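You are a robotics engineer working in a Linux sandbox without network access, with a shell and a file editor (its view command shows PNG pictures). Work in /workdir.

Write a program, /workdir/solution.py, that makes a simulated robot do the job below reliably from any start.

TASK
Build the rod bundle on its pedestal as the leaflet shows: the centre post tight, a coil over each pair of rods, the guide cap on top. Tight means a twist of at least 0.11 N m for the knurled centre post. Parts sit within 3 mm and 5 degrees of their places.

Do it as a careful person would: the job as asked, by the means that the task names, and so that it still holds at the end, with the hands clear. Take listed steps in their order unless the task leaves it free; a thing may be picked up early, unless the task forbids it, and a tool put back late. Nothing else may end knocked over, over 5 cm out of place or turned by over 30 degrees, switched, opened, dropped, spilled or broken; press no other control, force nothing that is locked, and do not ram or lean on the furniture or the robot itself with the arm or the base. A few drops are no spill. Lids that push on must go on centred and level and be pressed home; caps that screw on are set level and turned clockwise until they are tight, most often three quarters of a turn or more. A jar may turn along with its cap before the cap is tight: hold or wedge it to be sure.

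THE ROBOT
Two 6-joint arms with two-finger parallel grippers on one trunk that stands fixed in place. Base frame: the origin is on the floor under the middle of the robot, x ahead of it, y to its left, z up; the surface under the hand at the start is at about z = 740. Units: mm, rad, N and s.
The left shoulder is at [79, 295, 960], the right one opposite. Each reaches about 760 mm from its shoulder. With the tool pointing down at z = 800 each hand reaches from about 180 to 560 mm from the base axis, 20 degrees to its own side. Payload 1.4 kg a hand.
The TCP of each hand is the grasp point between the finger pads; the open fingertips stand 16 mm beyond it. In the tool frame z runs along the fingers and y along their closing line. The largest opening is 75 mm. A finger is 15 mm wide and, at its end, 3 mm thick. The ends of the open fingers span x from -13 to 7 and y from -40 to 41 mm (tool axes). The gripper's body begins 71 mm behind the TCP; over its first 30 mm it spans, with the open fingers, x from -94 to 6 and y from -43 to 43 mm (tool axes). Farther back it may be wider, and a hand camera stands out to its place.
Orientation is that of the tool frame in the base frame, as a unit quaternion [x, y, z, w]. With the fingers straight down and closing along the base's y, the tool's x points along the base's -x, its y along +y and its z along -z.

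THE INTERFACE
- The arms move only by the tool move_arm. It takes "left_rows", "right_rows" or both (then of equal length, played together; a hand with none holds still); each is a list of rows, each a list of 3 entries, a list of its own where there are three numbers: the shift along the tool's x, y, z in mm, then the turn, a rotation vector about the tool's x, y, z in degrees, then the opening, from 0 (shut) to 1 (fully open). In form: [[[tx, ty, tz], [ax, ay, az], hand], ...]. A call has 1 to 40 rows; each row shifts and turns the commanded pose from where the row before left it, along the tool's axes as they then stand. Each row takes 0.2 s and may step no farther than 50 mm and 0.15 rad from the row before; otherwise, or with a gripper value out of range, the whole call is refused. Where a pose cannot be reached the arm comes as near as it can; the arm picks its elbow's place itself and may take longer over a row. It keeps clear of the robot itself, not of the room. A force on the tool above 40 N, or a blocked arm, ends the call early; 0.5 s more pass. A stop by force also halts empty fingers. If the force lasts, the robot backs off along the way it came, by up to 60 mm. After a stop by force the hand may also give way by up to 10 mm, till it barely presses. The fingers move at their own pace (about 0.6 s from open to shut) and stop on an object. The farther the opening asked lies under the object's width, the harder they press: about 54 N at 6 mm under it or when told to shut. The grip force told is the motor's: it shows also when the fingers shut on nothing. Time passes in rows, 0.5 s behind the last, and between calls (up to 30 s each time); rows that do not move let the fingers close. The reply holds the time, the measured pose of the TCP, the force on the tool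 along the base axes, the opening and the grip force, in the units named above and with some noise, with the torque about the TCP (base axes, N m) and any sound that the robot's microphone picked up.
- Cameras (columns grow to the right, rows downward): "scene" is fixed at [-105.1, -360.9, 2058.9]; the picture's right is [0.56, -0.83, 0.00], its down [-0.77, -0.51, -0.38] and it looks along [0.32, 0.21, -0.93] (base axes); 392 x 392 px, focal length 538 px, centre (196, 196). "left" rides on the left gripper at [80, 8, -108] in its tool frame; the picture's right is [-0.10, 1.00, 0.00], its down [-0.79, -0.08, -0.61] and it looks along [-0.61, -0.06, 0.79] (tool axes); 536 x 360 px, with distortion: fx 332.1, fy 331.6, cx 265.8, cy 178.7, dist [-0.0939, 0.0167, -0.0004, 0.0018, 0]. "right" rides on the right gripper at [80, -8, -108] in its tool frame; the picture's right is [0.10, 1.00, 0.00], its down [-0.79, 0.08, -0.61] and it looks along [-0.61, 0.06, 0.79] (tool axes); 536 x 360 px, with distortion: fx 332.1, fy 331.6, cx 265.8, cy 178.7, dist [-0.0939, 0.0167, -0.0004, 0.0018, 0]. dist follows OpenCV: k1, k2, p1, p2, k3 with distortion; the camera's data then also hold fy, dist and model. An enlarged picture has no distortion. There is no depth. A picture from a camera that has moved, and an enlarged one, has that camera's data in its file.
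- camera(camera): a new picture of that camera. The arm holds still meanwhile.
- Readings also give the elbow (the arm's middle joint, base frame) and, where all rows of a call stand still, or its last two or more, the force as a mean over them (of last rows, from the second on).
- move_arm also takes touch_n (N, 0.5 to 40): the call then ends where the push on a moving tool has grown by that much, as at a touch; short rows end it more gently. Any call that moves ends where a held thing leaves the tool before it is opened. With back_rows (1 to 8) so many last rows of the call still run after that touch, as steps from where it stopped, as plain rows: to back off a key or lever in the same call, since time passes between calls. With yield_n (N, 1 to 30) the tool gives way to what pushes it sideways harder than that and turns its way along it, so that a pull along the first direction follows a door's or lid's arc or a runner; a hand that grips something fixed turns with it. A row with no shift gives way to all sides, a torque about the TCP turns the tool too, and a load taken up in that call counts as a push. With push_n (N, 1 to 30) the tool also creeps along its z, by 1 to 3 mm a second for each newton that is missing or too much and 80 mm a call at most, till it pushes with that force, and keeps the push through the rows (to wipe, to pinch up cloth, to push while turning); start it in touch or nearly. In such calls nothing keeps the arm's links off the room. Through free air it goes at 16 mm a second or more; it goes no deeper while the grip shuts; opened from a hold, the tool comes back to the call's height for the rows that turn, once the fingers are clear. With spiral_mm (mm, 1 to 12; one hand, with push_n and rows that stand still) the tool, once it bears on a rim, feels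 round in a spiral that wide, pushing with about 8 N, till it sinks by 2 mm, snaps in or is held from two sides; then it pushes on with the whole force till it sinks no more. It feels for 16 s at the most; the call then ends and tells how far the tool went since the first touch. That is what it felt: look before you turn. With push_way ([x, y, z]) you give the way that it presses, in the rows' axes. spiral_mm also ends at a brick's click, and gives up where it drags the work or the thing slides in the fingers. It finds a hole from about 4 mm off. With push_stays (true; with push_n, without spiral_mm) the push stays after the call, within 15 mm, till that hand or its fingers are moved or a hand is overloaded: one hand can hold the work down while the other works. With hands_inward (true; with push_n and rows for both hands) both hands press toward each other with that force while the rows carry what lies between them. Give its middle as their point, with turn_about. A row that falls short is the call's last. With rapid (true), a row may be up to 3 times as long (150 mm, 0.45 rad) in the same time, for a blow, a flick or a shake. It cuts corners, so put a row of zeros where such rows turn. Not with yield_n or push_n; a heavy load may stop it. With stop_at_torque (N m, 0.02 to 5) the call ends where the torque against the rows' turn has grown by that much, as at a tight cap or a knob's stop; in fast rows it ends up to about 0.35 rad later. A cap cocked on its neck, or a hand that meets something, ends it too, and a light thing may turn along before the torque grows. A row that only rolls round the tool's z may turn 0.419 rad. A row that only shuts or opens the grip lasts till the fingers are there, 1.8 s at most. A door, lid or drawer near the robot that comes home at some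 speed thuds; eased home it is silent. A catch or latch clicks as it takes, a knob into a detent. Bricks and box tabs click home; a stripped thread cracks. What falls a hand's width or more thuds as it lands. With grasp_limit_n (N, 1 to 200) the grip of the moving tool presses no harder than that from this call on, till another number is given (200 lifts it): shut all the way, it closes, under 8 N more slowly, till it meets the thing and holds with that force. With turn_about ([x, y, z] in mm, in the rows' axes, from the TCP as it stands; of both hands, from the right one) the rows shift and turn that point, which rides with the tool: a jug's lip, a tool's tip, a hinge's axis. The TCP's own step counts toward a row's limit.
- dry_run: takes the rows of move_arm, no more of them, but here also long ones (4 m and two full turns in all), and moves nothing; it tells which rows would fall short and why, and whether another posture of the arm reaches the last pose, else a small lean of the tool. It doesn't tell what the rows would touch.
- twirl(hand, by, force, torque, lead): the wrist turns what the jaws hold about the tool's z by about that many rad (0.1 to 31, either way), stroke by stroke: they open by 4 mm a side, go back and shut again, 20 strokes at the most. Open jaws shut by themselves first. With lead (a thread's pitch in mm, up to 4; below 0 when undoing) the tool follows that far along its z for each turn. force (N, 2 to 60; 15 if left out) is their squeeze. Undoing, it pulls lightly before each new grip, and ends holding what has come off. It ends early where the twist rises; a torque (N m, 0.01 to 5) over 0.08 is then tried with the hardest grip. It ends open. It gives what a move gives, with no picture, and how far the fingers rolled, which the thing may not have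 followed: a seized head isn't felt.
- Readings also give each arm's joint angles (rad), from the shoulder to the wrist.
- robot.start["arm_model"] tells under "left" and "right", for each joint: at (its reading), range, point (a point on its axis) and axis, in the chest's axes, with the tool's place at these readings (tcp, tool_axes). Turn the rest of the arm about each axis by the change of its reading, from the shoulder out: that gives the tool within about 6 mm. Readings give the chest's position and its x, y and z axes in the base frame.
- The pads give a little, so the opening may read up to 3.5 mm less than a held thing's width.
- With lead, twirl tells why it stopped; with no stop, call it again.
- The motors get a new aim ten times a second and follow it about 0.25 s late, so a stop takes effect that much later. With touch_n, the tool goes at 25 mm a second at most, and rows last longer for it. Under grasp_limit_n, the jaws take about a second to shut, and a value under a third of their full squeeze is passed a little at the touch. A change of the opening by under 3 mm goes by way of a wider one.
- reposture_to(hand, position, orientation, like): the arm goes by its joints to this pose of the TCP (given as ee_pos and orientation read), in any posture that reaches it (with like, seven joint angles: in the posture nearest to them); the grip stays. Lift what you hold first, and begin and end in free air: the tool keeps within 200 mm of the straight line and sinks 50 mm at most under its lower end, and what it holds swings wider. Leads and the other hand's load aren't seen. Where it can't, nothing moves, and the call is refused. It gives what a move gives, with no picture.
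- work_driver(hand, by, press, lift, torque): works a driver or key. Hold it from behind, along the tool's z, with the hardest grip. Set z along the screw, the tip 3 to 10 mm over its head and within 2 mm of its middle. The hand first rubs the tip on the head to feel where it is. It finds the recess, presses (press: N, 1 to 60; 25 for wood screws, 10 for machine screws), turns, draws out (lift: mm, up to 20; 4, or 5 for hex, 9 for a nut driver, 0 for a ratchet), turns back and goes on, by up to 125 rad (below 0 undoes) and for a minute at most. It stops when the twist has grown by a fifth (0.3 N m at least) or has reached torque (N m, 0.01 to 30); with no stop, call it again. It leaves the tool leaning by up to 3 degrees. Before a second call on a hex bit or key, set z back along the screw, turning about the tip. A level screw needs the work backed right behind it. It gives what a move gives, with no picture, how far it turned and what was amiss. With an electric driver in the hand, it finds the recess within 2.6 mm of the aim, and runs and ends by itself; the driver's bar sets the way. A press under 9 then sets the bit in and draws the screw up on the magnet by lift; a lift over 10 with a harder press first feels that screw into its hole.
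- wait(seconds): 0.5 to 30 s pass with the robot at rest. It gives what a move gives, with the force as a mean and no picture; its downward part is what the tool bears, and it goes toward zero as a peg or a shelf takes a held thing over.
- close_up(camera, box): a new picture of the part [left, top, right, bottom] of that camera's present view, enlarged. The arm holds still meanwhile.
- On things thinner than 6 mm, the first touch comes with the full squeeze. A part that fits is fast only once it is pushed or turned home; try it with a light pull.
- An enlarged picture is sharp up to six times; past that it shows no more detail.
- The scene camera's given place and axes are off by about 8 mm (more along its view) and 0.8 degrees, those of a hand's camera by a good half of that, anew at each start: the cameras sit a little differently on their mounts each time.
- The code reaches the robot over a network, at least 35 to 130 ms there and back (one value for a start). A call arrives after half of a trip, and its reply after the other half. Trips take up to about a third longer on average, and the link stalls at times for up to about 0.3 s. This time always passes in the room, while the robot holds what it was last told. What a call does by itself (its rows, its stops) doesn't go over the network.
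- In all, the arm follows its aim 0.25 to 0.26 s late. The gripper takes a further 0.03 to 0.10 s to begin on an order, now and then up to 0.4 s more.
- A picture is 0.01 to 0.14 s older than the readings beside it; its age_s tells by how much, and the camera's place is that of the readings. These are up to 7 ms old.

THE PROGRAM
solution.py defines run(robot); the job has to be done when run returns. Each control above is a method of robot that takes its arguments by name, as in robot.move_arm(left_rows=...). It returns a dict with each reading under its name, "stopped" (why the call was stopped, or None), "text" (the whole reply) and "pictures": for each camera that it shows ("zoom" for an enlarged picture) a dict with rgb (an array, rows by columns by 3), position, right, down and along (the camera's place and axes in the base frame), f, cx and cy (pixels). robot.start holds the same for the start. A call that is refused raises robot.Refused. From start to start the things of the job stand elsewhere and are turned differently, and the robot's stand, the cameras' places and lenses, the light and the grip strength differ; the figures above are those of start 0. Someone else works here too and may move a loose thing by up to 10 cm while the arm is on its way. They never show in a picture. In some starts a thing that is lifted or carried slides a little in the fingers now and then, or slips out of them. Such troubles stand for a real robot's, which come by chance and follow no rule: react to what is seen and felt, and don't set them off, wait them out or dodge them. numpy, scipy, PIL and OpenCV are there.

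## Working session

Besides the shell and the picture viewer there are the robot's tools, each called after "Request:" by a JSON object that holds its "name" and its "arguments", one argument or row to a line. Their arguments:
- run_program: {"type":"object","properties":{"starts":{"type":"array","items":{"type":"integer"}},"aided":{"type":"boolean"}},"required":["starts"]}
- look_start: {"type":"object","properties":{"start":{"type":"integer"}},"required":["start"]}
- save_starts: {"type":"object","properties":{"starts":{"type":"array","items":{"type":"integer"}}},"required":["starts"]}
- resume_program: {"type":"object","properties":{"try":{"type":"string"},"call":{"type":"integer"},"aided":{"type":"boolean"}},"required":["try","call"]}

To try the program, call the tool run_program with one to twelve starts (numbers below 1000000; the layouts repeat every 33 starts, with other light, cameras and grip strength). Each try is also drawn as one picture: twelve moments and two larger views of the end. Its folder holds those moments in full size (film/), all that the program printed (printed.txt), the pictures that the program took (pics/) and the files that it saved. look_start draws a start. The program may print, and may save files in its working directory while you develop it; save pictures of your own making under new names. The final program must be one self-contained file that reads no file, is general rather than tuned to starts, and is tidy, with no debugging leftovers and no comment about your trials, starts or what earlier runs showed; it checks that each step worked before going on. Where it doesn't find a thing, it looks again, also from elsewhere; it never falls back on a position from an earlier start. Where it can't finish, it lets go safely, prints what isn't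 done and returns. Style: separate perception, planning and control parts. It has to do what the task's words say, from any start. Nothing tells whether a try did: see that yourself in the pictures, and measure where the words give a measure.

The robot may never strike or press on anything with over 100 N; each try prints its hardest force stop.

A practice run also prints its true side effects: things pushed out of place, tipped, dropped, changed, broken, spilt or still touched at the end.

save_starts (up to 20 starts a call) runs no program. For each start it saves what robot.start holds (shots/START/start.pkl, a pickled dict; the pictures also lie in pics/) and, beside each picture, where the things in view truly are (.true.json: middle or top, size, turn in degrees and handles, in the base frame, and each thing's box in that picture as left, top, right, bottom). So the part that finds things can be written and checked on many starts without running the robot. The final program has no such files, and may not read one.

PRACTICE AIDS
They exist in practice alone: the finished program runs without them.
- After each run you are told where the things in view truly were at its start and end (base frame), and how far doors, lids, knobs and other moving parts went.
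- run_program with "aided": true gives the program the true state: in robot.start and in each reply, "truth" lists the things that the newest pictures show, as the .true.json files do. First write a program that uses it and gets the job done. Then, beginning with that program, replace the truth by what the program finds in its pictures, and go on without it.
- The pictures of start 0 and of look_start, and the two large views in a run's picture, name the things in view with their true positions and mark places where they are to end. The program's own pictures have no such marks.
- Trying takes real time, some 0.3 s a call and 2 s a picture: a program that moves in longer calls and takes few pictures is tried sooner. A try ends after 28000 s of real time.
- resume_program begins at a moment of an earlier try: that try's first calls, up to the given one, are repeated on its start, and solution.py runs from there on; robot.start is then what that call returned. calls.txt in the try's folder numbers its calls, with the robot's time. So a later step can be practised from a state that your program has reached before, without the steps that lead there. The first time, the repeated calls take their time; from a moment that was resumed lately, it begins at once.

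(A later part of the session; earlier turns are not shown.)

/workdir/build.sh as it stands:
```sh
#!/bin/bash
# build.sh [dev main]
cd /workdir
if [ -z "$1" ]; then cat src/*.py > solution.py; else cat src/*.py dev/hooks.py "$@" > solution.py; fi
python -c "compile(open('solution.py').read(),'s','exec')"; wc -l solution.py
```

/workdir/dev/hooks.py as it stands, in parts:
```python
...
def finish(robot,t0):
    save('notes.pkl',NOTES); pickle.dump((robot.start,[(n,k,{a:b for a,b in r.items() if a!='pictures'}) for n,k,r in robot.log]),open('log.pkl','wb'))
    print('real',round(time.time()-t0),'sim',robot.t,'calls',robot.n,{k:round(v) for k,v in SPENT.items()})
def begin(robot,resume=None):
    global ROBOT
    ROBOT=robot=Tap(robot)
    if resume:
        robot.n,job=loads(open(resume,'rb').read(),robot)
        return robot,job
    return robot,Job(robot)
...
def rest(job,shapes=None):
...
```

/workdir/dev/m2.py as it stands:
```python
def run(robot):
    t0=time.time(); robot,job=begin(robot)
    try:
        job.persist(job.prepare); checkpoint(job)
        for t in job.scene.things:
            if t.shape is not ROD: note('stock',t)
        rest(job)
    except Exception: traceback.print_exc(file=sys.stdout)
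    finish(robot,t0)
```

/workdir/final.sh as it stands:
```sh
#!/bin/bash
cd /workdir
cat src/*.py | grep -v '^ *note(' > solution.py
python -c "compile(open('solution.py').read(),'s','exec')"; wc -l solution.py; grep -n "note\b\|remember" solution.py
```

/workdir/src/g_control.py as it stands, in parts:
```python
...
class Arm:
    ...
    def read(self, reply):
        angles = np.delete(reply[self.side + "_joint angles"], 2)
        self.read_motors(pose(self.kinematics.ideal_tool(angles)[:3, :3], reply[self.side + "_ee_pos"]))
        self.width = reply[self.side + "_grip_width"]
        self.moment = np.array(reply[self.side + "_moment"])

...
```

Request:
{"name": "resume_program", "arguments": {
  "try": "033_start63",
  "call": 239,
  "aided": true
}}

```text
start 63: the program ran to its end; ended at 517 s after 65 calls; force stops 0; side effects: rods rod is still touched; picture: runs/037_start63/film.png
truly, at the start (base frame, mm): rod collar middle [457.0, -342.0, 780.0], turned 119.0 degrees; blue-tipped rod middle [486.0, 112.0, 810.0], turned -90.0 degrees; blue-tipped rod middle [486.0, 74.0, 810.0], turned -90.0 degrees; blue-tipped rod middle [486.0, 36.0, 810.0], turned -90.0 degrees; blue-tipped rod middle [486.0, -2.0, 810.0], turned -90.0 degrees; blue-tipped rod middle [530.0, 112.0, 810.0], turned -90.0 degrees; blue-tipped rod middle [530.0, 74.0, 810.0], turned -90.0 degrees; blue-tipped rod middle [530.0, 36.0, 810.0], turned -90.0 degrees; blue-tipped rod middle [530.0, -2.0, 810.0], turned -90.0 degrees; tied copper coil middle [333.0, 145.0, 757.0], turned 137.0 degrees; tied copper coil middle [384.0, -36.0, 762.0], turned 116.0 degrees; tied copper coil middle [575.0, 91.0, 762.0], turned 57.0 degrees; tied copper coil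 middle [425.0, 207.0, 757.0], turned -53.0 degrees; guide cap middle [494.0, -535.0, 761.0], turned 95.0 degrees; knurled centre post middle [367.0, -480.0, 772.0], turned 15.0 degrees; rod board middle [480.0, 55.0, 753.0], turned -90.0 degrees
truly, at the end (base frame, mm): rod collar middle [480.0, -160.0, 805.0], turned -180.0 degrees; blue-tipped rod middle [508.0, -150.0, 846.0], turned -100.0 degrees; blue-tipped rod middle [523.0, -152.0, 1010.0], turned -99.0 degrees; blue-tipped rod middle [508.0, -169.0, 846.0], turned 168.0 degrees; blue-tipped rod middle [490.0, -188.0, 846.0], turned -88.0 degrees; blue-tipped rod middle [530.0, 112.0, 810.0], turned -90.0 degrees; blue-tipped rod middle [530.0, 74.0, 810.0], turned -90.0 degrees; blue-tipped rod middle [530.0, 36.0, 810.0], turned -90.0 degrees; blue-tipped rod middle [470.0, -188.0, 846.0], turned -103.0 degrees; tied copper coil middle [333.0, 145.0, 757.0], turned 137.0 degrees; tied copper coil middle [384.0, -36.0, 762.0], turned 116.0 degrees; tied copper coil middle [575.0, 91.0, 762.0], turned 57.0 degrees; tied copper coil middle [425.0, 207.0, 757.0], turned -53.0 degrees; guide cap middle [494.0, -535.0, 761.0], turned 95.0 degrees; knurled centre post middle [480.0, -160.0, 858.0], turned 62.0 degrees; setting pedestal middle [480.0, -160.0, 761.0], turned -90.0 degrees
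init 3 [ 0.3   0.3   1.34  1.06  1.5  -0.18] [0.3  0.39 1.2  1.01 1.57 0.  ] | true [0. 0. 0.] [0. 0. 0.] | read [-0.1 -0.1 -0.1]
out 12 [ 0.3   0.39  1.2   1.01  1.56 -0.  ] [0.3  0.79 0.56 1.25 1.57 0.  ] | true [0. 0. 0.] [0. 0. 0.] | read [ 0.  -0.1  0.2]
in 14 [0.3  0.8  0.52 1.28 1.57 0.  ] [0.3  0.39 1.2  1.01 1.57 0.  ] | true [0. 0. 0.] [0. 0. 0.] | read [0.  0.1 0.1]
out 13 [0.3  0.41 1.19 1.   1.57 0.  ] [0.3  0.79 0.56 1.25 1.57 0.  ] | true [0. 0. 0.] [0. 0. 0.] | read [0.  0.  0.1]
in 14 [0.3  0.78 0.56 1.26 1.57 0.  ] [0.3  0.39 1.2  1.01 1.57 0.  ] | true [0. 0. 0.] [0. 0. 0.] | read [0.1 0.  0. ]
far 12 [ 0.3   0.39  1.21  0.99  1.57 -0.  ] [0.3  0.79 0.56 1.25 1.57 0.  ] | true [0. 0. 0.] [0. 0. 0.] | read [ 0.1 -0.1  0.2]
out 15 [ 0.3   0.78  0.57  1.25  1.57 -0.  ] [0.3  0.91 0.33 1.36 1.57 0.  ] | true [ 0.  0. -1.] [ 0.  0. -1.] | read [-0.1  0.  -0.1]
in 15 [ 0.3   0.91  0.33  1.36  1.57 -0.  ] [0.3  0.79 0.56 1.25 1.57 0.  ] | true [-2.  0. -4.] [0. 0. 0.] | read [ 0.   0.1 -0.5]
out 16 [0.3  0.78 0.58 1.24 1.57 0.01] [0.3  0.91 0.33 1.36 1.57 0.  ] | true [ -9.  -3. -20.] [-1.  0.  0.] | read [-0.9 -0.2 -2.5]
in 2 [ 0.3   0.95  0.24  1.41  1.57 -0.  ] [ 0.3  -0.08  1.75  0.93  1.57  0.  ] | true [0. 0. 0.] [0. 0. 0.] | read [ 0.1 -0.1  0.1]
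far 13 [ 0.3  -0.08  1.75  0.93  1.57 -0.01] [0.3  0.71 0.7  1.19 1.57 0.  ] | true [0. 0. 0.] [0. 0. 0.] | read [ 0.  -0.1  0. ]
in 13 [ 0.3   0.72  0.68  1.21  1.57 -0.  ] [ 0.3  -0.08  1.75  0.93  1.57  0.  ] | true [0. 0. 0.] [0. 0. 0.] | read [ 0.1 -0.1  0.2]
far 21 [ 0.3  -0.09  1.76  0.92  1.57 -0.  ] [0.3  0.85 0.45 1.3  1.57 0.  ] | true [1. 0. 3.] [0. 0. 0.] | read [-0.8 -0.3 -1.1]
in 9 [0.3  0.86 0.43 1.33 1.58 0.01] [0.3  0.77 0.6  1.23 1.57 0.  ] | true [0. 0. 0.] [0. 0. 0.] | read [-0.2  0.4 -0.4]
far 8 [ 0.3   0.77  0.63  1.21  1.57 -0.  ] [0.3  0.85 0.45 1.3  1.57 0.  ] | true [0. 0. 0.] [0. 0. 0.] | read [0.1 0.  0. ]
in 12 [ 0.3   0.83  0.47  1.29  1.57 -0.  ] [0.3  0.59 0.9  1.11 1.57 0.  ] | true [1. 0. 0.] [1. 0. 0.] | read [ 0.1 -0.1  0. ]
real 165 sim 517.4 calls 304 {'move_arm': 105, 'close_up': 2, 'wait': 58}
```

```bash
cd /workdir && cat runs/037_start63/printed.txt
```

```text
init 3 [ 0.3   0.3   1.34  1.06  1.5  -0.18] [0.3  0.39 1.2  1.01 1.57 0.  ] | true [0. 0. 0.] [0. 0. 0.] | read [-0.1 -0.1 -0.1]
out 12 [ 0.3   0.39  1.2   1.01  1.56 -0.  ] [0.3  0.79 0.56 1.25 1.57 0.  ] | true [0. 0. 0.] [0. 0. 0.] | read [ 0.  -0.1  0.2]
in 14 [0.3  0.8  0.52 1.28 1.57 0.  ] [0.3  0.39 1.2  1.01 1.57 0.  ] | true [0. 0. 0.] [0. 0. 0.] | read [0.  0.1 0.1]
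out 13 [0.3  0.41 1.19 1.   1.57 0.  ] [0.3  0.79 0.56 1.25 1.57 0.  ] | true [0. 0. 0.] [0. 0. 0.] | read [0.  0.  0.1]
in 14 [0.3  0.78 0.56 1.26 1.57 0.  ] [0.3  0.39 1.2  1.01 1.57 0.  ] | true [0. 0. 0.] [0. 0. 0.] | read [0.1 0.  0. ]
far 12 [ 0.3   0.39  1.21  0.99  1.57 -0.  ] [0.3  0.79 0.56 1.25 1.57 0.  ] | true [0. 0. 0.] [0. 0. 0.] | read [ 0.1 -0.1  0.2]
out 15 [ 0.3   0.78  0.57  1.25  1.57 -0.  ] [0.3  0.91 0.33 1.36 1.57 0.  ] | true [ 0.  0. -1.] [ 0.  0. -1.] | read [-0.1  0.  -0.1]
in 15 [ 0.3   0.91  0.33  1.36  1.57 -0.  ] [0.3  0.79 0.56 1.25 1.57 0.  ] | true [-2.  0. -4.] [0. 0. 0.] | read [ 0.   0.1 -0.5]
out 16 [0.3  0.78 0.58 1.24 1.57 0.01] [0.3  0.91 0.33 1.36 1.57 0.  ] | true [ -9.  -3. -20.] [-1.  0.  0.] | read [-0.9 -0.2 -2.5]
in 2 [ 0.3   0.95  0.24  1.41  1.57 -0.  ] [ 0.3  -0.08  1.75  0.93  1.57  0.  ] | true [0. 0. 0.] [0. 0. 0.] | read [ 0.1 -0.1  0.1]
far 13 [ 0.3  -0.08  1.75  0.93  1.57 -0.01] [0.3  0.71 0.7  1.19 1.57 0.  ] | true [0. 0. 0.] [0. 0. 0.] | read [ 0.  -0.1  0. ]
in 13 [ 0.3   0.72  0.68  1.21  1.57 -0.  ] [ 0.3  -0.08  1.75  0.93  1.57  0.  ] | true [0. 0. 0.] [0. 0. 0.] | read [ 0.1 -0.1  0.2]
far 21 [ 0.3  -0.09  1.76  0.92  1.57 -0.  ] [0.3  0.85 0.45 1.3  1.57 0.  ] | true [1. 0. 3.] [0. 0. 0.] | read [-0.8 -0.3 -1.1]
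in 9 [0.3  0.86 0.43 1.33 1.58 0.01] [0.3  0.77 0.6  1.23 1.57 0.  ] | true [0. 0. 0.] [0. 0. 0.] | read [-0.2  0.4 -0.4]
far 8 [ 0.3   0.77  0.63  1.21  1.57 -0.  ] [0.3  0.85 0.45 1.3  1.57 0.  ] | true [0. 0. 0.] [0. 0. 0.] | read [0.1 0.  0. ]
in 12 [ 0.3   0.83  0.47  1.29  1.57 -0.  ] [0.3  0.59 0.9  1.11 1.57 0.  ] | true [1. 0. 0.] [1. 0. 0.] | read [ 0.1 -0.1  0. ]
real 165 sim 517.4 calls 304 {'move_arm': 105, 'close_up': 2, 'wait': 58}
```

```bash
cd /workdir && cat > dev/m6.py <<'E'
def run(robot):
    t0=time.time(); robot,job=begin(robot,'/workdir/runs/033_start63/job_239.pkl')
    try:
        rest(job)
    except Exception: traceback.print_exc(file=sys.stdout)
    finish(robot,t0)
E
./build.sh dev/m6.py
```

```text
2937 solution.py
```

Request:
{"name": "resume_program", "arguments": {
  "try": "033_start63",
  "call": 239,
  "aided": true
}}

```text
start 63: the program ran to its end; ended at 813 s after 235 calls; force stops 0; side effects: none; picture: runs/038_start63/film.png
truly, at the start (base frame, mm): rod collar middle [457.0, -342.0, 780.0], turned 119.0 degrees; blue-tipped rod middle [486.0, 112.0, 810.0], turned -90.0 degrees; blue-tipped rod middle [486.0, 74.0, 810.0], turned -90.0 degrees; blue-tipped rod middle [486.0, 36.0, 810.0], turned -90.0 degrees; blue-tipped rod middle [486.0, -2.0, 810.0], turned -90.0 degrees; blue-tipped rod middle [530.0, 112.0, 810.0], turned -90.0 degrees; blue-tipped rod middle [530.0, 74.0, 810.0], turned -90.0 degrees; blue-tipped rod middle [530.0, 36.0, 810.0], turned -90.0 degrees; blue-tipped rod middle [530.0, -2.0, 810.0], turned -90.0 degrees; tied copper coil middle [333.0, 145.0, 757.0], turned 137.0 degrees; tied copper coil middle [384.0, -36.0, 762.0], turned 116.0 degrees;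 tied copper coil middle [575.0, 91.0, 762.0], turned 57.0 degrees; tied copper coil middle [425.0, 207.0, 757.0], turned -53.0 degrees; guide cap middle [494.0, -535.0, 761.0], turned 95.0 degrees; knurled centre post middle [367.0, -480.0, 772.0], turned 15.0 degrees; rod board middle [480.0, 55.0, 753.0], turned -90.0 degrees
truly, at the end (base frame, mm): rod collar middle [480.0, -160.0, 805.0], turned 180.0 degrees; blue-tipped rod middle [508.0, -150.0, 846.0], turned -100.0 degrees; blue-tipped rod middle [451.0, -170.0, 846.0], turned 170.0 degrees; blue-tipped rod middle [508.0, -169.0, 846.0], turned 168.0 degrees; blue-tipped rod middle [489.0, -188.0, 846.0], turned -88.0 degrees; blue-tipped rod middle [451.0, -150.0, 846.0], turned -101.0 degrees; blue-tipped rod middle [470.0, -131.0, 846.0], turned -167.0 degrees; blue-tipped rod middle [490.0, -131.0, 846.0], turned 146.0 degrees; blue-tipped rod middle [470.0, -188.0, 846.0], turned -103.0 degrees; tied copper coil middle [481.0, -188.0, 823.0], turned 90.0 degrees; tied copper coil middle [453.0, -159.0, 823.0], turned -2.0 degrees; tied copper coil middle [478.0, -133.0, 823.0], turned 90.0 degrees; tied copper coil middle [509.0, -159.0, 823.0], turned -180.0 degrees; guide cap middle [480.0, -159.0, 907.0], turned -180.0 degrees; knurled centre post middle [480.0, -160.0, 858.0], turned 62.0 degrees; collar board middle [503.0, -401.0, 749.0], turned -89.0 degrees
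. 0. 0. 0. 0. 0.] 5.00 True 1.00
[468 793s] confirm: coil [ 490.7 -178.3  822.5] tilt 0.2 sc 0.96/26 [ 0.2  1.3 -0.5  0.1  0.2 -0.3] 0.82 True 0.81
[468 793s] confirm: coil [ 486.7 -122.6  822.8] tilt 0.3 sc 0.77/34 [-1.2  1.3 -0.2 -0.3 -0.1  0.6] 0.87 True 0.73
[468 793s] confirm: coil [ 461.4 -149.3  822.5] tilt 0.2 sc 0.98/48 [-1.1 -1.1 -0.5 -0.2  0.1 -2.3] 0.48 True 1.00
[468 793s] confirm: cap [ 488.4 -150.2  906.9] tilt 0.4 sc 0.96/150 [-0.3 -0.4 -0.1  0.3 -0.3  0.2] 0.22 True 0.61
[469 800s] arrived: 17 17 [-0.4 -2.4  1.6]
[470 800s] see: pedestal [ 489.2 -148.6  755.5] tilt 0.3 sc 1.00/73 [ 0.5  1.2 -0.5 -0.3 -0.2  0. ]
[470 800s] see: collar [ 488.4 -149.   805.1] tilt 0.8 sc 0.96/99 [-0.2  0.8 -0.2  0.1 -0.  -0.1]
[470 800s] confirm: coil [ 517.7 -148.9  823.1] tilt 0.2 sc 1.00/37 [ 0.7  0.1  0.1 -0.1  0.1 -0.7] 0.89 True 0.84
[470 800s] confirm: coil [ 490.8 -178.3  822.4] tilt 0.3 sc 0.97/39 [ 0.2  1.4 -0.6 -0.   0.3  0.4] 0.51 True 0.97
[470 800s] confirm: coil [ 486.7 -122.6  822.8] tilt 0.3 sc 0.00/0 [-1.2  1.3 -0.2 -0.3 -0.1  0.6] 0.89 True 1.00
[470 800s] confirm: coil [ 461.4 -149.3  822.6] tilt 0.4 sc 1.00/31 [-1.1 -1.2 -0.4 -0.2  0.4 -2.2] 0.45 True 0.90
[470 800s] confirm: cap [ 488.6 -150.2  906.6] tilt 0.5 sc 0.93/183 [-0.1 -0.4 -0.4  0.5 -0.2  0.3] 0.24 True 0.47
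[471 805s] arrived: 14 14 [ 2.9  0.3 -1.4]
[472 809s] arrived: 16 16 [-2.8 -0.6  0. ]
[473 809s] see: pedestal [ 490.  -149.2  755.8] tilt 0.2 sc 1.00/62 [ 1.2  0.4 -0.2  0.2 -0.1  0.1]
[473 809s] see: collar [ 488.7 -150.6  804.6] tilt 0.1 sc 0.93/97 [ 0.1 -0.8 -0.8 -0.7  0.2  0. ]
[473 809s] confirm: coil [ 517.9 -148.8  823. ] tilt 0.1 sc 1.00/29 [ 0.8  0.3  0.   0.   0.1 -0.6] 0.74 True 0.86
[473 809s] confirm: coil [ 490.8 -178.3  822.4] tilt 0.3 sc 0.00/0 [ 0.2  1.4 -0.6 -0.   0.3  0.4] 0.55 True 1.00
[473 809s] confirm: coil [ 486.6 -122.6  823. ] tilt 0.2 sc 0.91/31 [-1.2  1.4  0.  -0.2 -0.   0. ] 0.58 True 1.00
[473 809s] confirm: coil [ 461.5 -149.4  822.7] tilt 0.5 sc 1.00/31 [-1.1 -1.1 -0.3 -0.1  0.5 -2.4] 0.43 True 0.80
[473 809s] confirm: cap [ 488.4 -150.5  906.9] tilt 0.6 sc 0.88/89 [-0.3 -0.6 -0.1  0.6 -0.2  0.3] 0.29 True 0.42
[473 809s] final: coil [0.8 0.3 0. ] -0.55
[473 809s] final: coil [ 0.2  1.4 -0. ] 0.38
[473 809s] final: coil [-1.2  1.4  0. ] 0.04
[473 809s] final: coil [-1.1 -1.1 -0. ] -2.36
[473 809s] final: cap [-0.3 -0.6 -0. ] 0.27
[474 813s] arrived: 16 16 [ 1.8  0.5 -0.9]
BUILT
real 540 sim 813.3 calls 474 {'move_arm': 432, 'close_up': 51}
```

```bash
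cd /workdir; grep -v " see: \| tip: \| held: \|confirm\|arrived" runs/038_start63/printed.txt | cut -c1-150
```

```text
[241 397s] grasp: right cost 8.1 w 7/31 pitch 30 h 76 rod [493.2  87.9 810.3] tilt 0.0 sc 0.00/0
[243 405s] above: rod [490.7  83.9 809.5] tilt 1.4 sc 0.90/62 [-1.9 -2.7 -0.8  1.3 -0.6 -0. ]
[251 415s] closed: 6.80 [ 1.3 -0.1  2.1  0.  -0.   0. ]
[253 417s] place: rod [ 460.3 -159.5  785.7] 8 4.65
[256 427s] peck: [  0.7   0.1 -12.1] [-4.1 -2.9  0.6]
[257 427s] foot: [-1.3  1.   0. ] [  1.   -1.1 -11.5]
[258 428s] sink: [ 1.1 -1.3  7. ] 8.00 [3.5 2.8 1.8]
checkpoint 262
[262 431s] grasp: right cost 9.1 w 7/31 pitch 40 h 64 rod [538.3  51.2 810.3] tilt 0.0 sc 0.00/0
[265 441s] above: rod [537.   49.2 809.6] tilt 1.4 sc 0.89/55 [-0.5 -0.7 -0.6  1.3 -0.7  0. ]
[272 450s] closed: 6.80 [-1.  -0.1 -1.1  0.1 -0.2  0. ]
[274 452s] place: rod [ 498.2 -121.2  786.2] 8 6.17
[277 462s] peck: [ 0.6  2.7 -0.8] [-3.7 -2.3  2.4]
[278 462s] foot: [0.5 2.8 0. ] [ 2.6  0.9 -1.2]
[278 462s] miss: [ 3.8 -0.4  0. ] 0.61 True False
[279 465s] peck: [-0.4  0.1 -1.5] [-1.8 -1.8  3.6]
[280 465s] foot: [-1.3  1.6  0. ] [-0.1  0.5 -1.3]
[281 466s] more: [-0.3  0.3 -2.3] [1.5 2.2 7.1]
[282 466s] miss: [ 2.4 -1.8  0. ] 0.27 False False
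[283 468s] peck: [-3.8  1.3 -1.9] [2.8 2.5 4.8]
[284 468s] foot: [-4.9  2.4  0. ] [-3.5  1.2 -1.3]
[284 468s] miss: [-4.9  2.4  0. ] -0.09 True False
[285 471s] peck: [ 1.5 -0.9 -6.7] [2.5 0.9 1.1]
[286 471s] foot: [-1.7  1.3  0. ] [ 1.6 -1.6 -7.1]
[287 472s] sink: [ 2.1 -1.5  8.5] 8.00 [0.8 0.9 0.6]
checkpoint 291
[293 481s] grasp: left cost 10.6 w 7/31 pitch 50 h 52 rod [536.1 127.2 810.4] tilt 0.0 sc 0.00/0
[295 486s] above: rod [531.4 129.2 809.8] tilt 0.7 sc 0.87/58 [-5.3  2.5 -0.6  0.5  0.5 -0. ]
[301 492s] closed: 6.80 [ 0.9  0.2  1.3 -0.2  0.1 -0.3]
[303 495s] place: rod [ 460.2 -140.   785.9] 8 7.39
[306 504s] peck: [ 2.1 -3.3  2.2] [0.5 0.7 5.5]
[307 504s] foot: [ 4.3 -8.3  0. ] [ 4.5 -3.8  2.3]
[307 504s] miss: [ 4.3 -8.3  0. ] 1.14 True False
[308 507s] peck: [-1.1  4.7 -7.3] [-3.6  0.4  2.8]
[309 507s] foot: [-0.3  1.5  0. ] [-0.   3.3 -7.6]
[310 508s] sink: [ 0.1  3.1 11.1] 8.00 [-2.  1.  1.]
checkpoint 314
[316 518s] grasp: right cost 13.8 w 7/31 pitch 50 h 64 rod [537.2  89.2 810.3] tilt 0.0 sc 0.00/0
[318 524s] above: rod [536.5  86.1 808.5] tilt 1.5 sc 0.75/43 [ 0.6 -2.1 -1.8  1.  -1.2 -0. ]
[322 530s] closed: 6.30 [ 0.9 -0.8  1.7 -0.2 -0.1  0. ]
[324 532s] place: rod [ 478.7 -121.3  786.1] 8 10.74
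[327 541s] peck: [ 1.  -0.9 -4.2] [-0.1 -0.2  2.6]
[328 541s] foot: [-1.8  0.8  0. ] [ 2.  -1.2 -3.4]
[329 542s] more: [  1.8  -0.5 -12.1] [ 1.7 -0.7  2.1]
[331 542s] sink: [ 3.  -1.3  8.5] 8.00 [3.4 3.  0.5]
checkpoint 335
[339 556s] inspect: coil [423.2 215.3 759.1] tilt 5.0 sc 0.95/57
[339 556s] grasp: left cost 13.1 w 39/63 pitch 10 h 7 coil [423.2 215.3 759.1] tilt 5.0 sc 0.95/60
[341 560s] above: coil [425.  216.3 756.4] tilt 0.1 sc 0.96/73 [-0.2 -1.8 -2.9  4.8 -1.1  1.3]
[345 565s] closed: 38.60 [ 0.2 -1.  -1.   0.2  0.2  0.1]
[347 567s] place: coil [290.  40. 757.] 0 0.58
[350 575s] peck: [-0.1  0.7 -2.1] [-2.2  1.4  5.7]
[355 584s] grasp: right cost 8.5 w 39/63 pitch 20 h 7 coil [290.  40. 757.] tilt 0.0 sc 0.00/0
[357 588s] above: coil [292.8  43.8 756.2] tilt 0.6 sc 0.92/70 [ 4.7 -0.6 -0.8 -0.4 -0.4 -1.3]
[362 594s] closed: 38.70 [-0.  -0.2  1.4  0.  -0.4  0. ]
[364 596s] place: coil [ 517.1 -149.   823. ] 64 7.32
[367 604s] peck: [-1.3 -0.3 -8.7] [5.2 1.5 0.3]
[368 606s] sink: [ 0.2  0.5 68.6] 64.00 [-0.1 -1.4  0.9]
checkpoint 376
[379 636s] inspect: coil [337.5 153.  757.6] tilt 0.9 sc 1.00/76
[379 636s] grasp: right cost 8.6 w 20/44 pitch 20 h 7 coil [337.5 153.  757.6] tilt 0.9 sc 1.00/75
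[381 640s] above: coil [335.8 152.4 757. ] tilt 0.4 sc 0.97/58 [ 0.9  1.6 -0.7  0.2 -0.5 -0.1]
[385 644s] closed: 19.10 [ 0.8 -0.7  1.2  0.1  0.1 -0.2]
[387 646s] place: coil [ 489.4 -178.1  823. ] 64 7.24
[390 654s] peck: [-1.9 -1.2 -4.5] [ 0.  -1.7  0. ]
[391 655s] more: [-2.3 -1.3 -6.9] [1.2 0.  0.4]
[392 657s] sink: [ 0.6 -0.6 68.6] 64.00 [ 1.4 -0.2  0.9]
checkpoint 397
[400 673s] inspect: coil [578.8 103.8 762.2] tilt 18.2 sc 0.92/57
[400 673s] grasp: left cost 16.2 w 20/44 pitch 50 h 7 coil [578.8 103.8 762.2] tilt 18.2 sc 0.92/55
[402 677s] above: coil [578.6 103.7 762.4] tilt 19.8 sc 0.80/35 [-0.2  0.1  0.1  0.8  1.8 -0.1]
[407 683s] closed: 19.20 [ 1.5  0.8  0.7 -0.2  0.  -0. ]
[409 685s] place: coil [ 488.  -121.4  823. ] 72 13.36
[412 694s] peck: [ -3.   -0.2 -13.3] [ 0.9 -1.6 -0.8]
[413 696s] sink: [-1.2 -2.3 69.6] 72.00 [ 2.9 -5.3  0.4]
checkpoint 418
[421 717s] inspect: coil [387.6 -35.7 755. ] tilt 86.3 sc 0.05/4
[421 717s] inspect: coil [392.6 -27.4 760.3] tilt 17.4 sc 1.00/60
[421 717s] grasp: right cost 11.0 w 39/63 pitch 20 h 7 coil [392.6 -27.4 760.3] tilt 17.4 sc 1.00/66
[423 722s] above: coil [390.7 -26.  760.8] tilt 19.9 sc 0.99/75 [ 2.   0.8  1.1 -2.6  0.5  0.1]
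[428 728s] closed: 38.50 [-0.2  1.   1.4 -0.1  0.2 -0. ]
[430 730s] place: coil [ 460.3 -150.5  823. ] 72 9.89
[433 739s] peck: [-2.7 -0.6 -7.7] [-1.2 -0.4 -0.6]
[434 741s] sink: [-0.4  0.2 76.4] 72.00 [-2.9 -1.5 -1.4]
checkpoint 439
[441 753s] inspect: cap [ 510.9 -523.2  759.6] tilt 6.3 sc 0.92/225
[441 753s] grasp: right cost 3.0 w 24/48 pitch 20 h 16 cap [ 510.9 -523.2  759.6] tilt 6.3 sc 0.92/218
[443 756s] above: cap [ 510.6 -524.2  758.3] tilt 6.6 sc 0.86/211 [ 1.  -0.5 -1.2 -0.3  0.3  0.1]
[450 763s] closed: 22.50 [ 0.9 -1.4 -0.5  0.1  0.2 -0. ]
[452 766s] place: cap [ 488.7 -149.8  898. ] 0 1.51
[455 773s] peck: [-3.6 -0.5 -6.1] [3.5 1.7 1.2]
[456 774s] sink: [-2.3 -0.8 -1.6] 0.00 [-0.5  0.1  1.1]
[459 777s] centred: [ 1.1  0.2 -0.1] [4.4 1.9 0.3]
checkpoint 464
[473 809s] final: coil [0.8 0.3 0. ] -0.55
[473 809s] final: coil [ 0.2  1.4 -0. ] 0.38
[473 809s] final: coil [-1.2  1.4  0. ] 0.04
[473 809s] final: coil [-1.1 -1.1 -0. ] -2.36
[473 809s] final: cap [-0.3 -0.6 -0. ] 0.27
BUILT
real 540 sim 813.3 calls 474 {'move_arm': 432, 'close_up': 51}
```

```bash
cd /workdir && ./final.sh
```

```text
2799 solution.py
```

Request:
{"name": "run_program", "arguments": {
  "starts": [116]
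}}

```text
start 116: the program ran to its end; ended at 800 s after 469 calls; force stops 0; side effects: none; picture: runs/039_start116/film.png
truly, at the start (base frame, mm): rod collar middle [538.0, -497.0, 772.0], turned 50.0 degrees; blue-tipped rod middle [436.0, 162.0, 810.0], turned -90.0 degrees; blue-tipped rod middle [436.0, 124.0, 810.0], turned -90.0 degrees; blue-tipped rod middle [436.0, 86.0, 810.0], turned -90.0 degrees; blue-tipped rod middle [436.0, 48.0, 810.0], turned -90.0 degrees; blue-tipped rod middle [480.0, 162.0, 810.0], turned -90.0 degrees; blue-tipped rod middle [480.0, 124.0, 810.0], turned -90.0 degrees; blue-tipped rod middle [480.0, 86.0, 810.0], turned -90.0 degrees; blue-tipped rod middle [480.0, 48.0, 810.0], turned -90.0 degrees; tied copper coil middle [299.0, -94.0, 757.0], turned 169.0 degrees; tied copper coil middle [265.0, 107.0, 757.0], turned 17.0 degrees; tied copper coil middle [642.0, 165.0, 757.0], turned -51.0 degrees; tied copper coil middle [398.0, 329.0, 757.0], turned -7.0 degrees; guide cap middle [338.0, -299.0, 762.0], turned -82.0 degrees; knurled centre post middle [565.0, -327.0, 764.0], turned 88.0 degrees; rod board middle [430.0, 105.0, 753.0], turned -90.0 degrees
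truly, at the end (base frame, mm): rod collar middle [430.0, -110.0, 805.0], turned 90.0 degrees; blue-tipped rod middle [458.0, -100.0, 846.0], turned -101.0 degrees; blue-tipped rod middle [401.0, -119.0, 846.0], turned -131.0 degrees; blue-tipped rod middle [458.0, -120.0, 846.0], turned -73.0 degrees; blue-tipped rod middle [439.0, -138.0, 846.0], turned -164.0 degrees; blue-tipped rod middle [439.0, -81.0, 846.0], turned -44.0 degrees; blue-tipped rod middle [401.0, -100.0, 846.0], turned -89.0 degrees; blue-tipped rod middle [420.0, -81.0, 846.0], turned -145.0 degrees; blue-tipped rod middle [420.0, -138.0, 846.0], turned -175.0 degrees; tied copper coil middle [431.0, -138.0, 823.0], turned 91.0 degrees; tied copper coil middle [457.0, -109.0, 823.0], turned 1.0 degrees; tied copper coil middle [431.0, -83.0, 823.0], turned -90.0 degrees; tied copper coil middle [402.0, -109.0, 823.0], turned -179.0 degrees; guide cap middle [430.0, -110.0, 907.0], turned -90.0 degrees; knurled centre post middle [430.0, -110.0, 858.0], turned 164.0 degrees; collar board middle [443.0, -330.0, 749.0], turned -97.0 degrees
Setback: stopped in row 1 (right hand): the held thing left the tool; the commanded pose is now the measured one
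The rod bundle is built.
```

```bash
cd /workdir; cp solution.py final_v1.py; cat runs/039_start116/printed.txt
```

```text
Setback: stopped in row 1 (right hand): the held thing left the tool; the commanded pose is now the measured one
The rod bundle is built.
```

View /workdir/runs/039_start116/film.png

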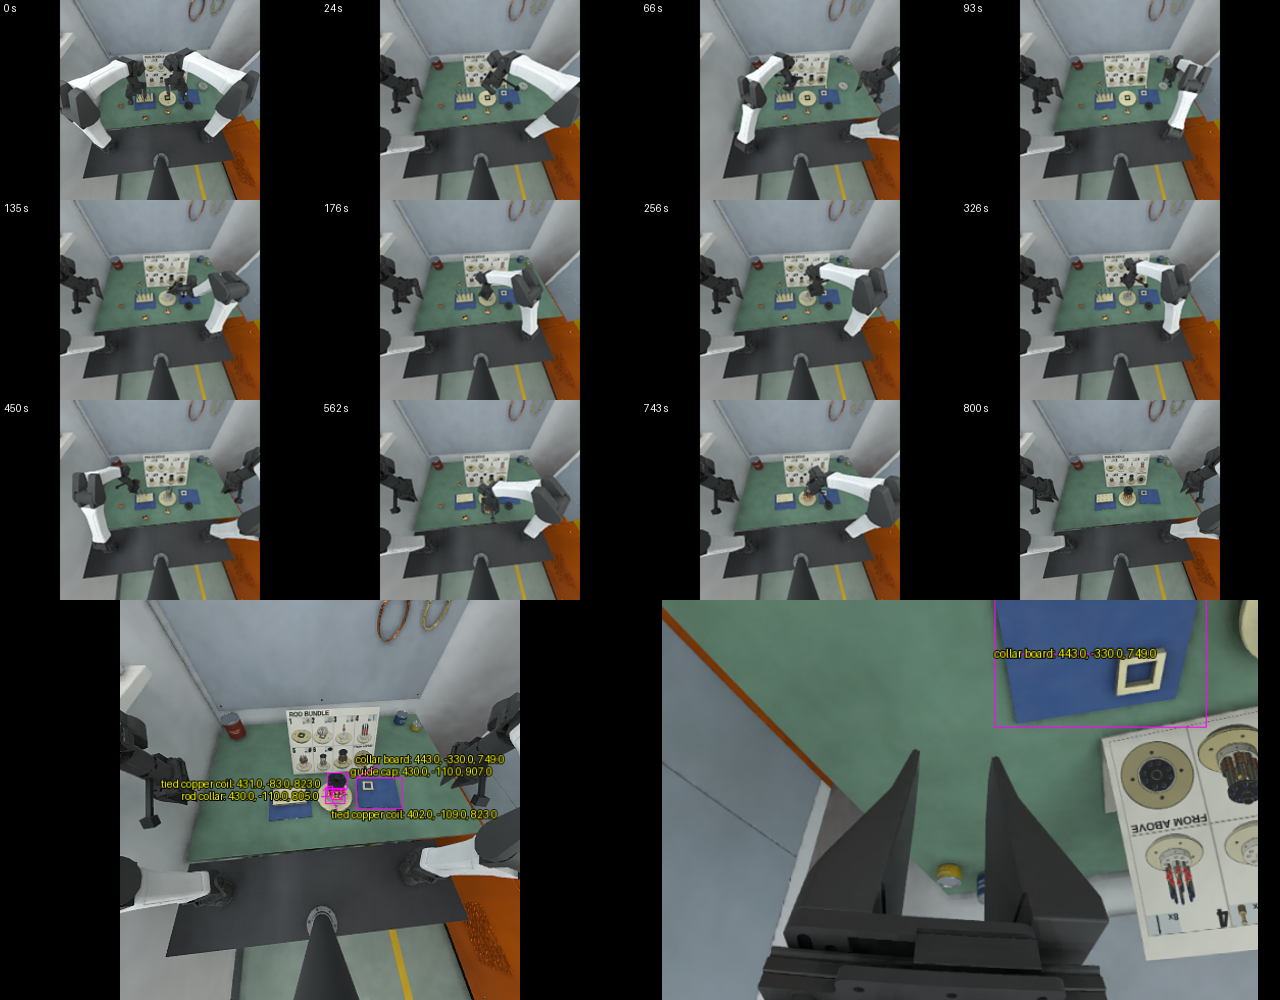

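```bash
cd /workdir && cat > dev/judge.py <<'E'
import sys,re,numpy as np
# judge.py "<truly at the end line>"
def judge(line):
    T=[(m[0].strip(),np.array(eval(m[1])),float(m[2])) for m in re.findall(r'([a-z\- ]+) middle (\[[^\]]+\]), turned (-?[\d.]+)',line)]
    g=lambda n:[t for t in T if t[0].endswith(n)]
    c=g('rod collar')[0]; print('collar',c[1],c[2])
    o=np.round(c[1][:2],0)
    for n,z in(('post',858),('cap',907)):
        for t in g(n): print(n,t[1]-np.r_[o,z],(t[2]-c[2]+45)%90-45)
    for t in g('coil'):
        d=t[1][:2]-o; k=np.round(np.arctan2(d[1],d[0])/np.pi*2)*np.pi/2
        e=d-28.37*np.array([np.cos(k),np.sin(k)]); print('coil',e.round(1),round(float(np.hypot(*e)),1),t[1][2]-823,(t[2]+45)%90-45)
    print('rods',len(g('rod')),[(round(float(np.hypot(*(t[1][:2]-o))),0),t[1][2]) for t in g('tipped rod')])
judge(sys.argv[1] if len(sys.argv)>1 else sys.stdin.read())
E
./build.sh dev/m2.py
```

```text
2940 solution.py
```

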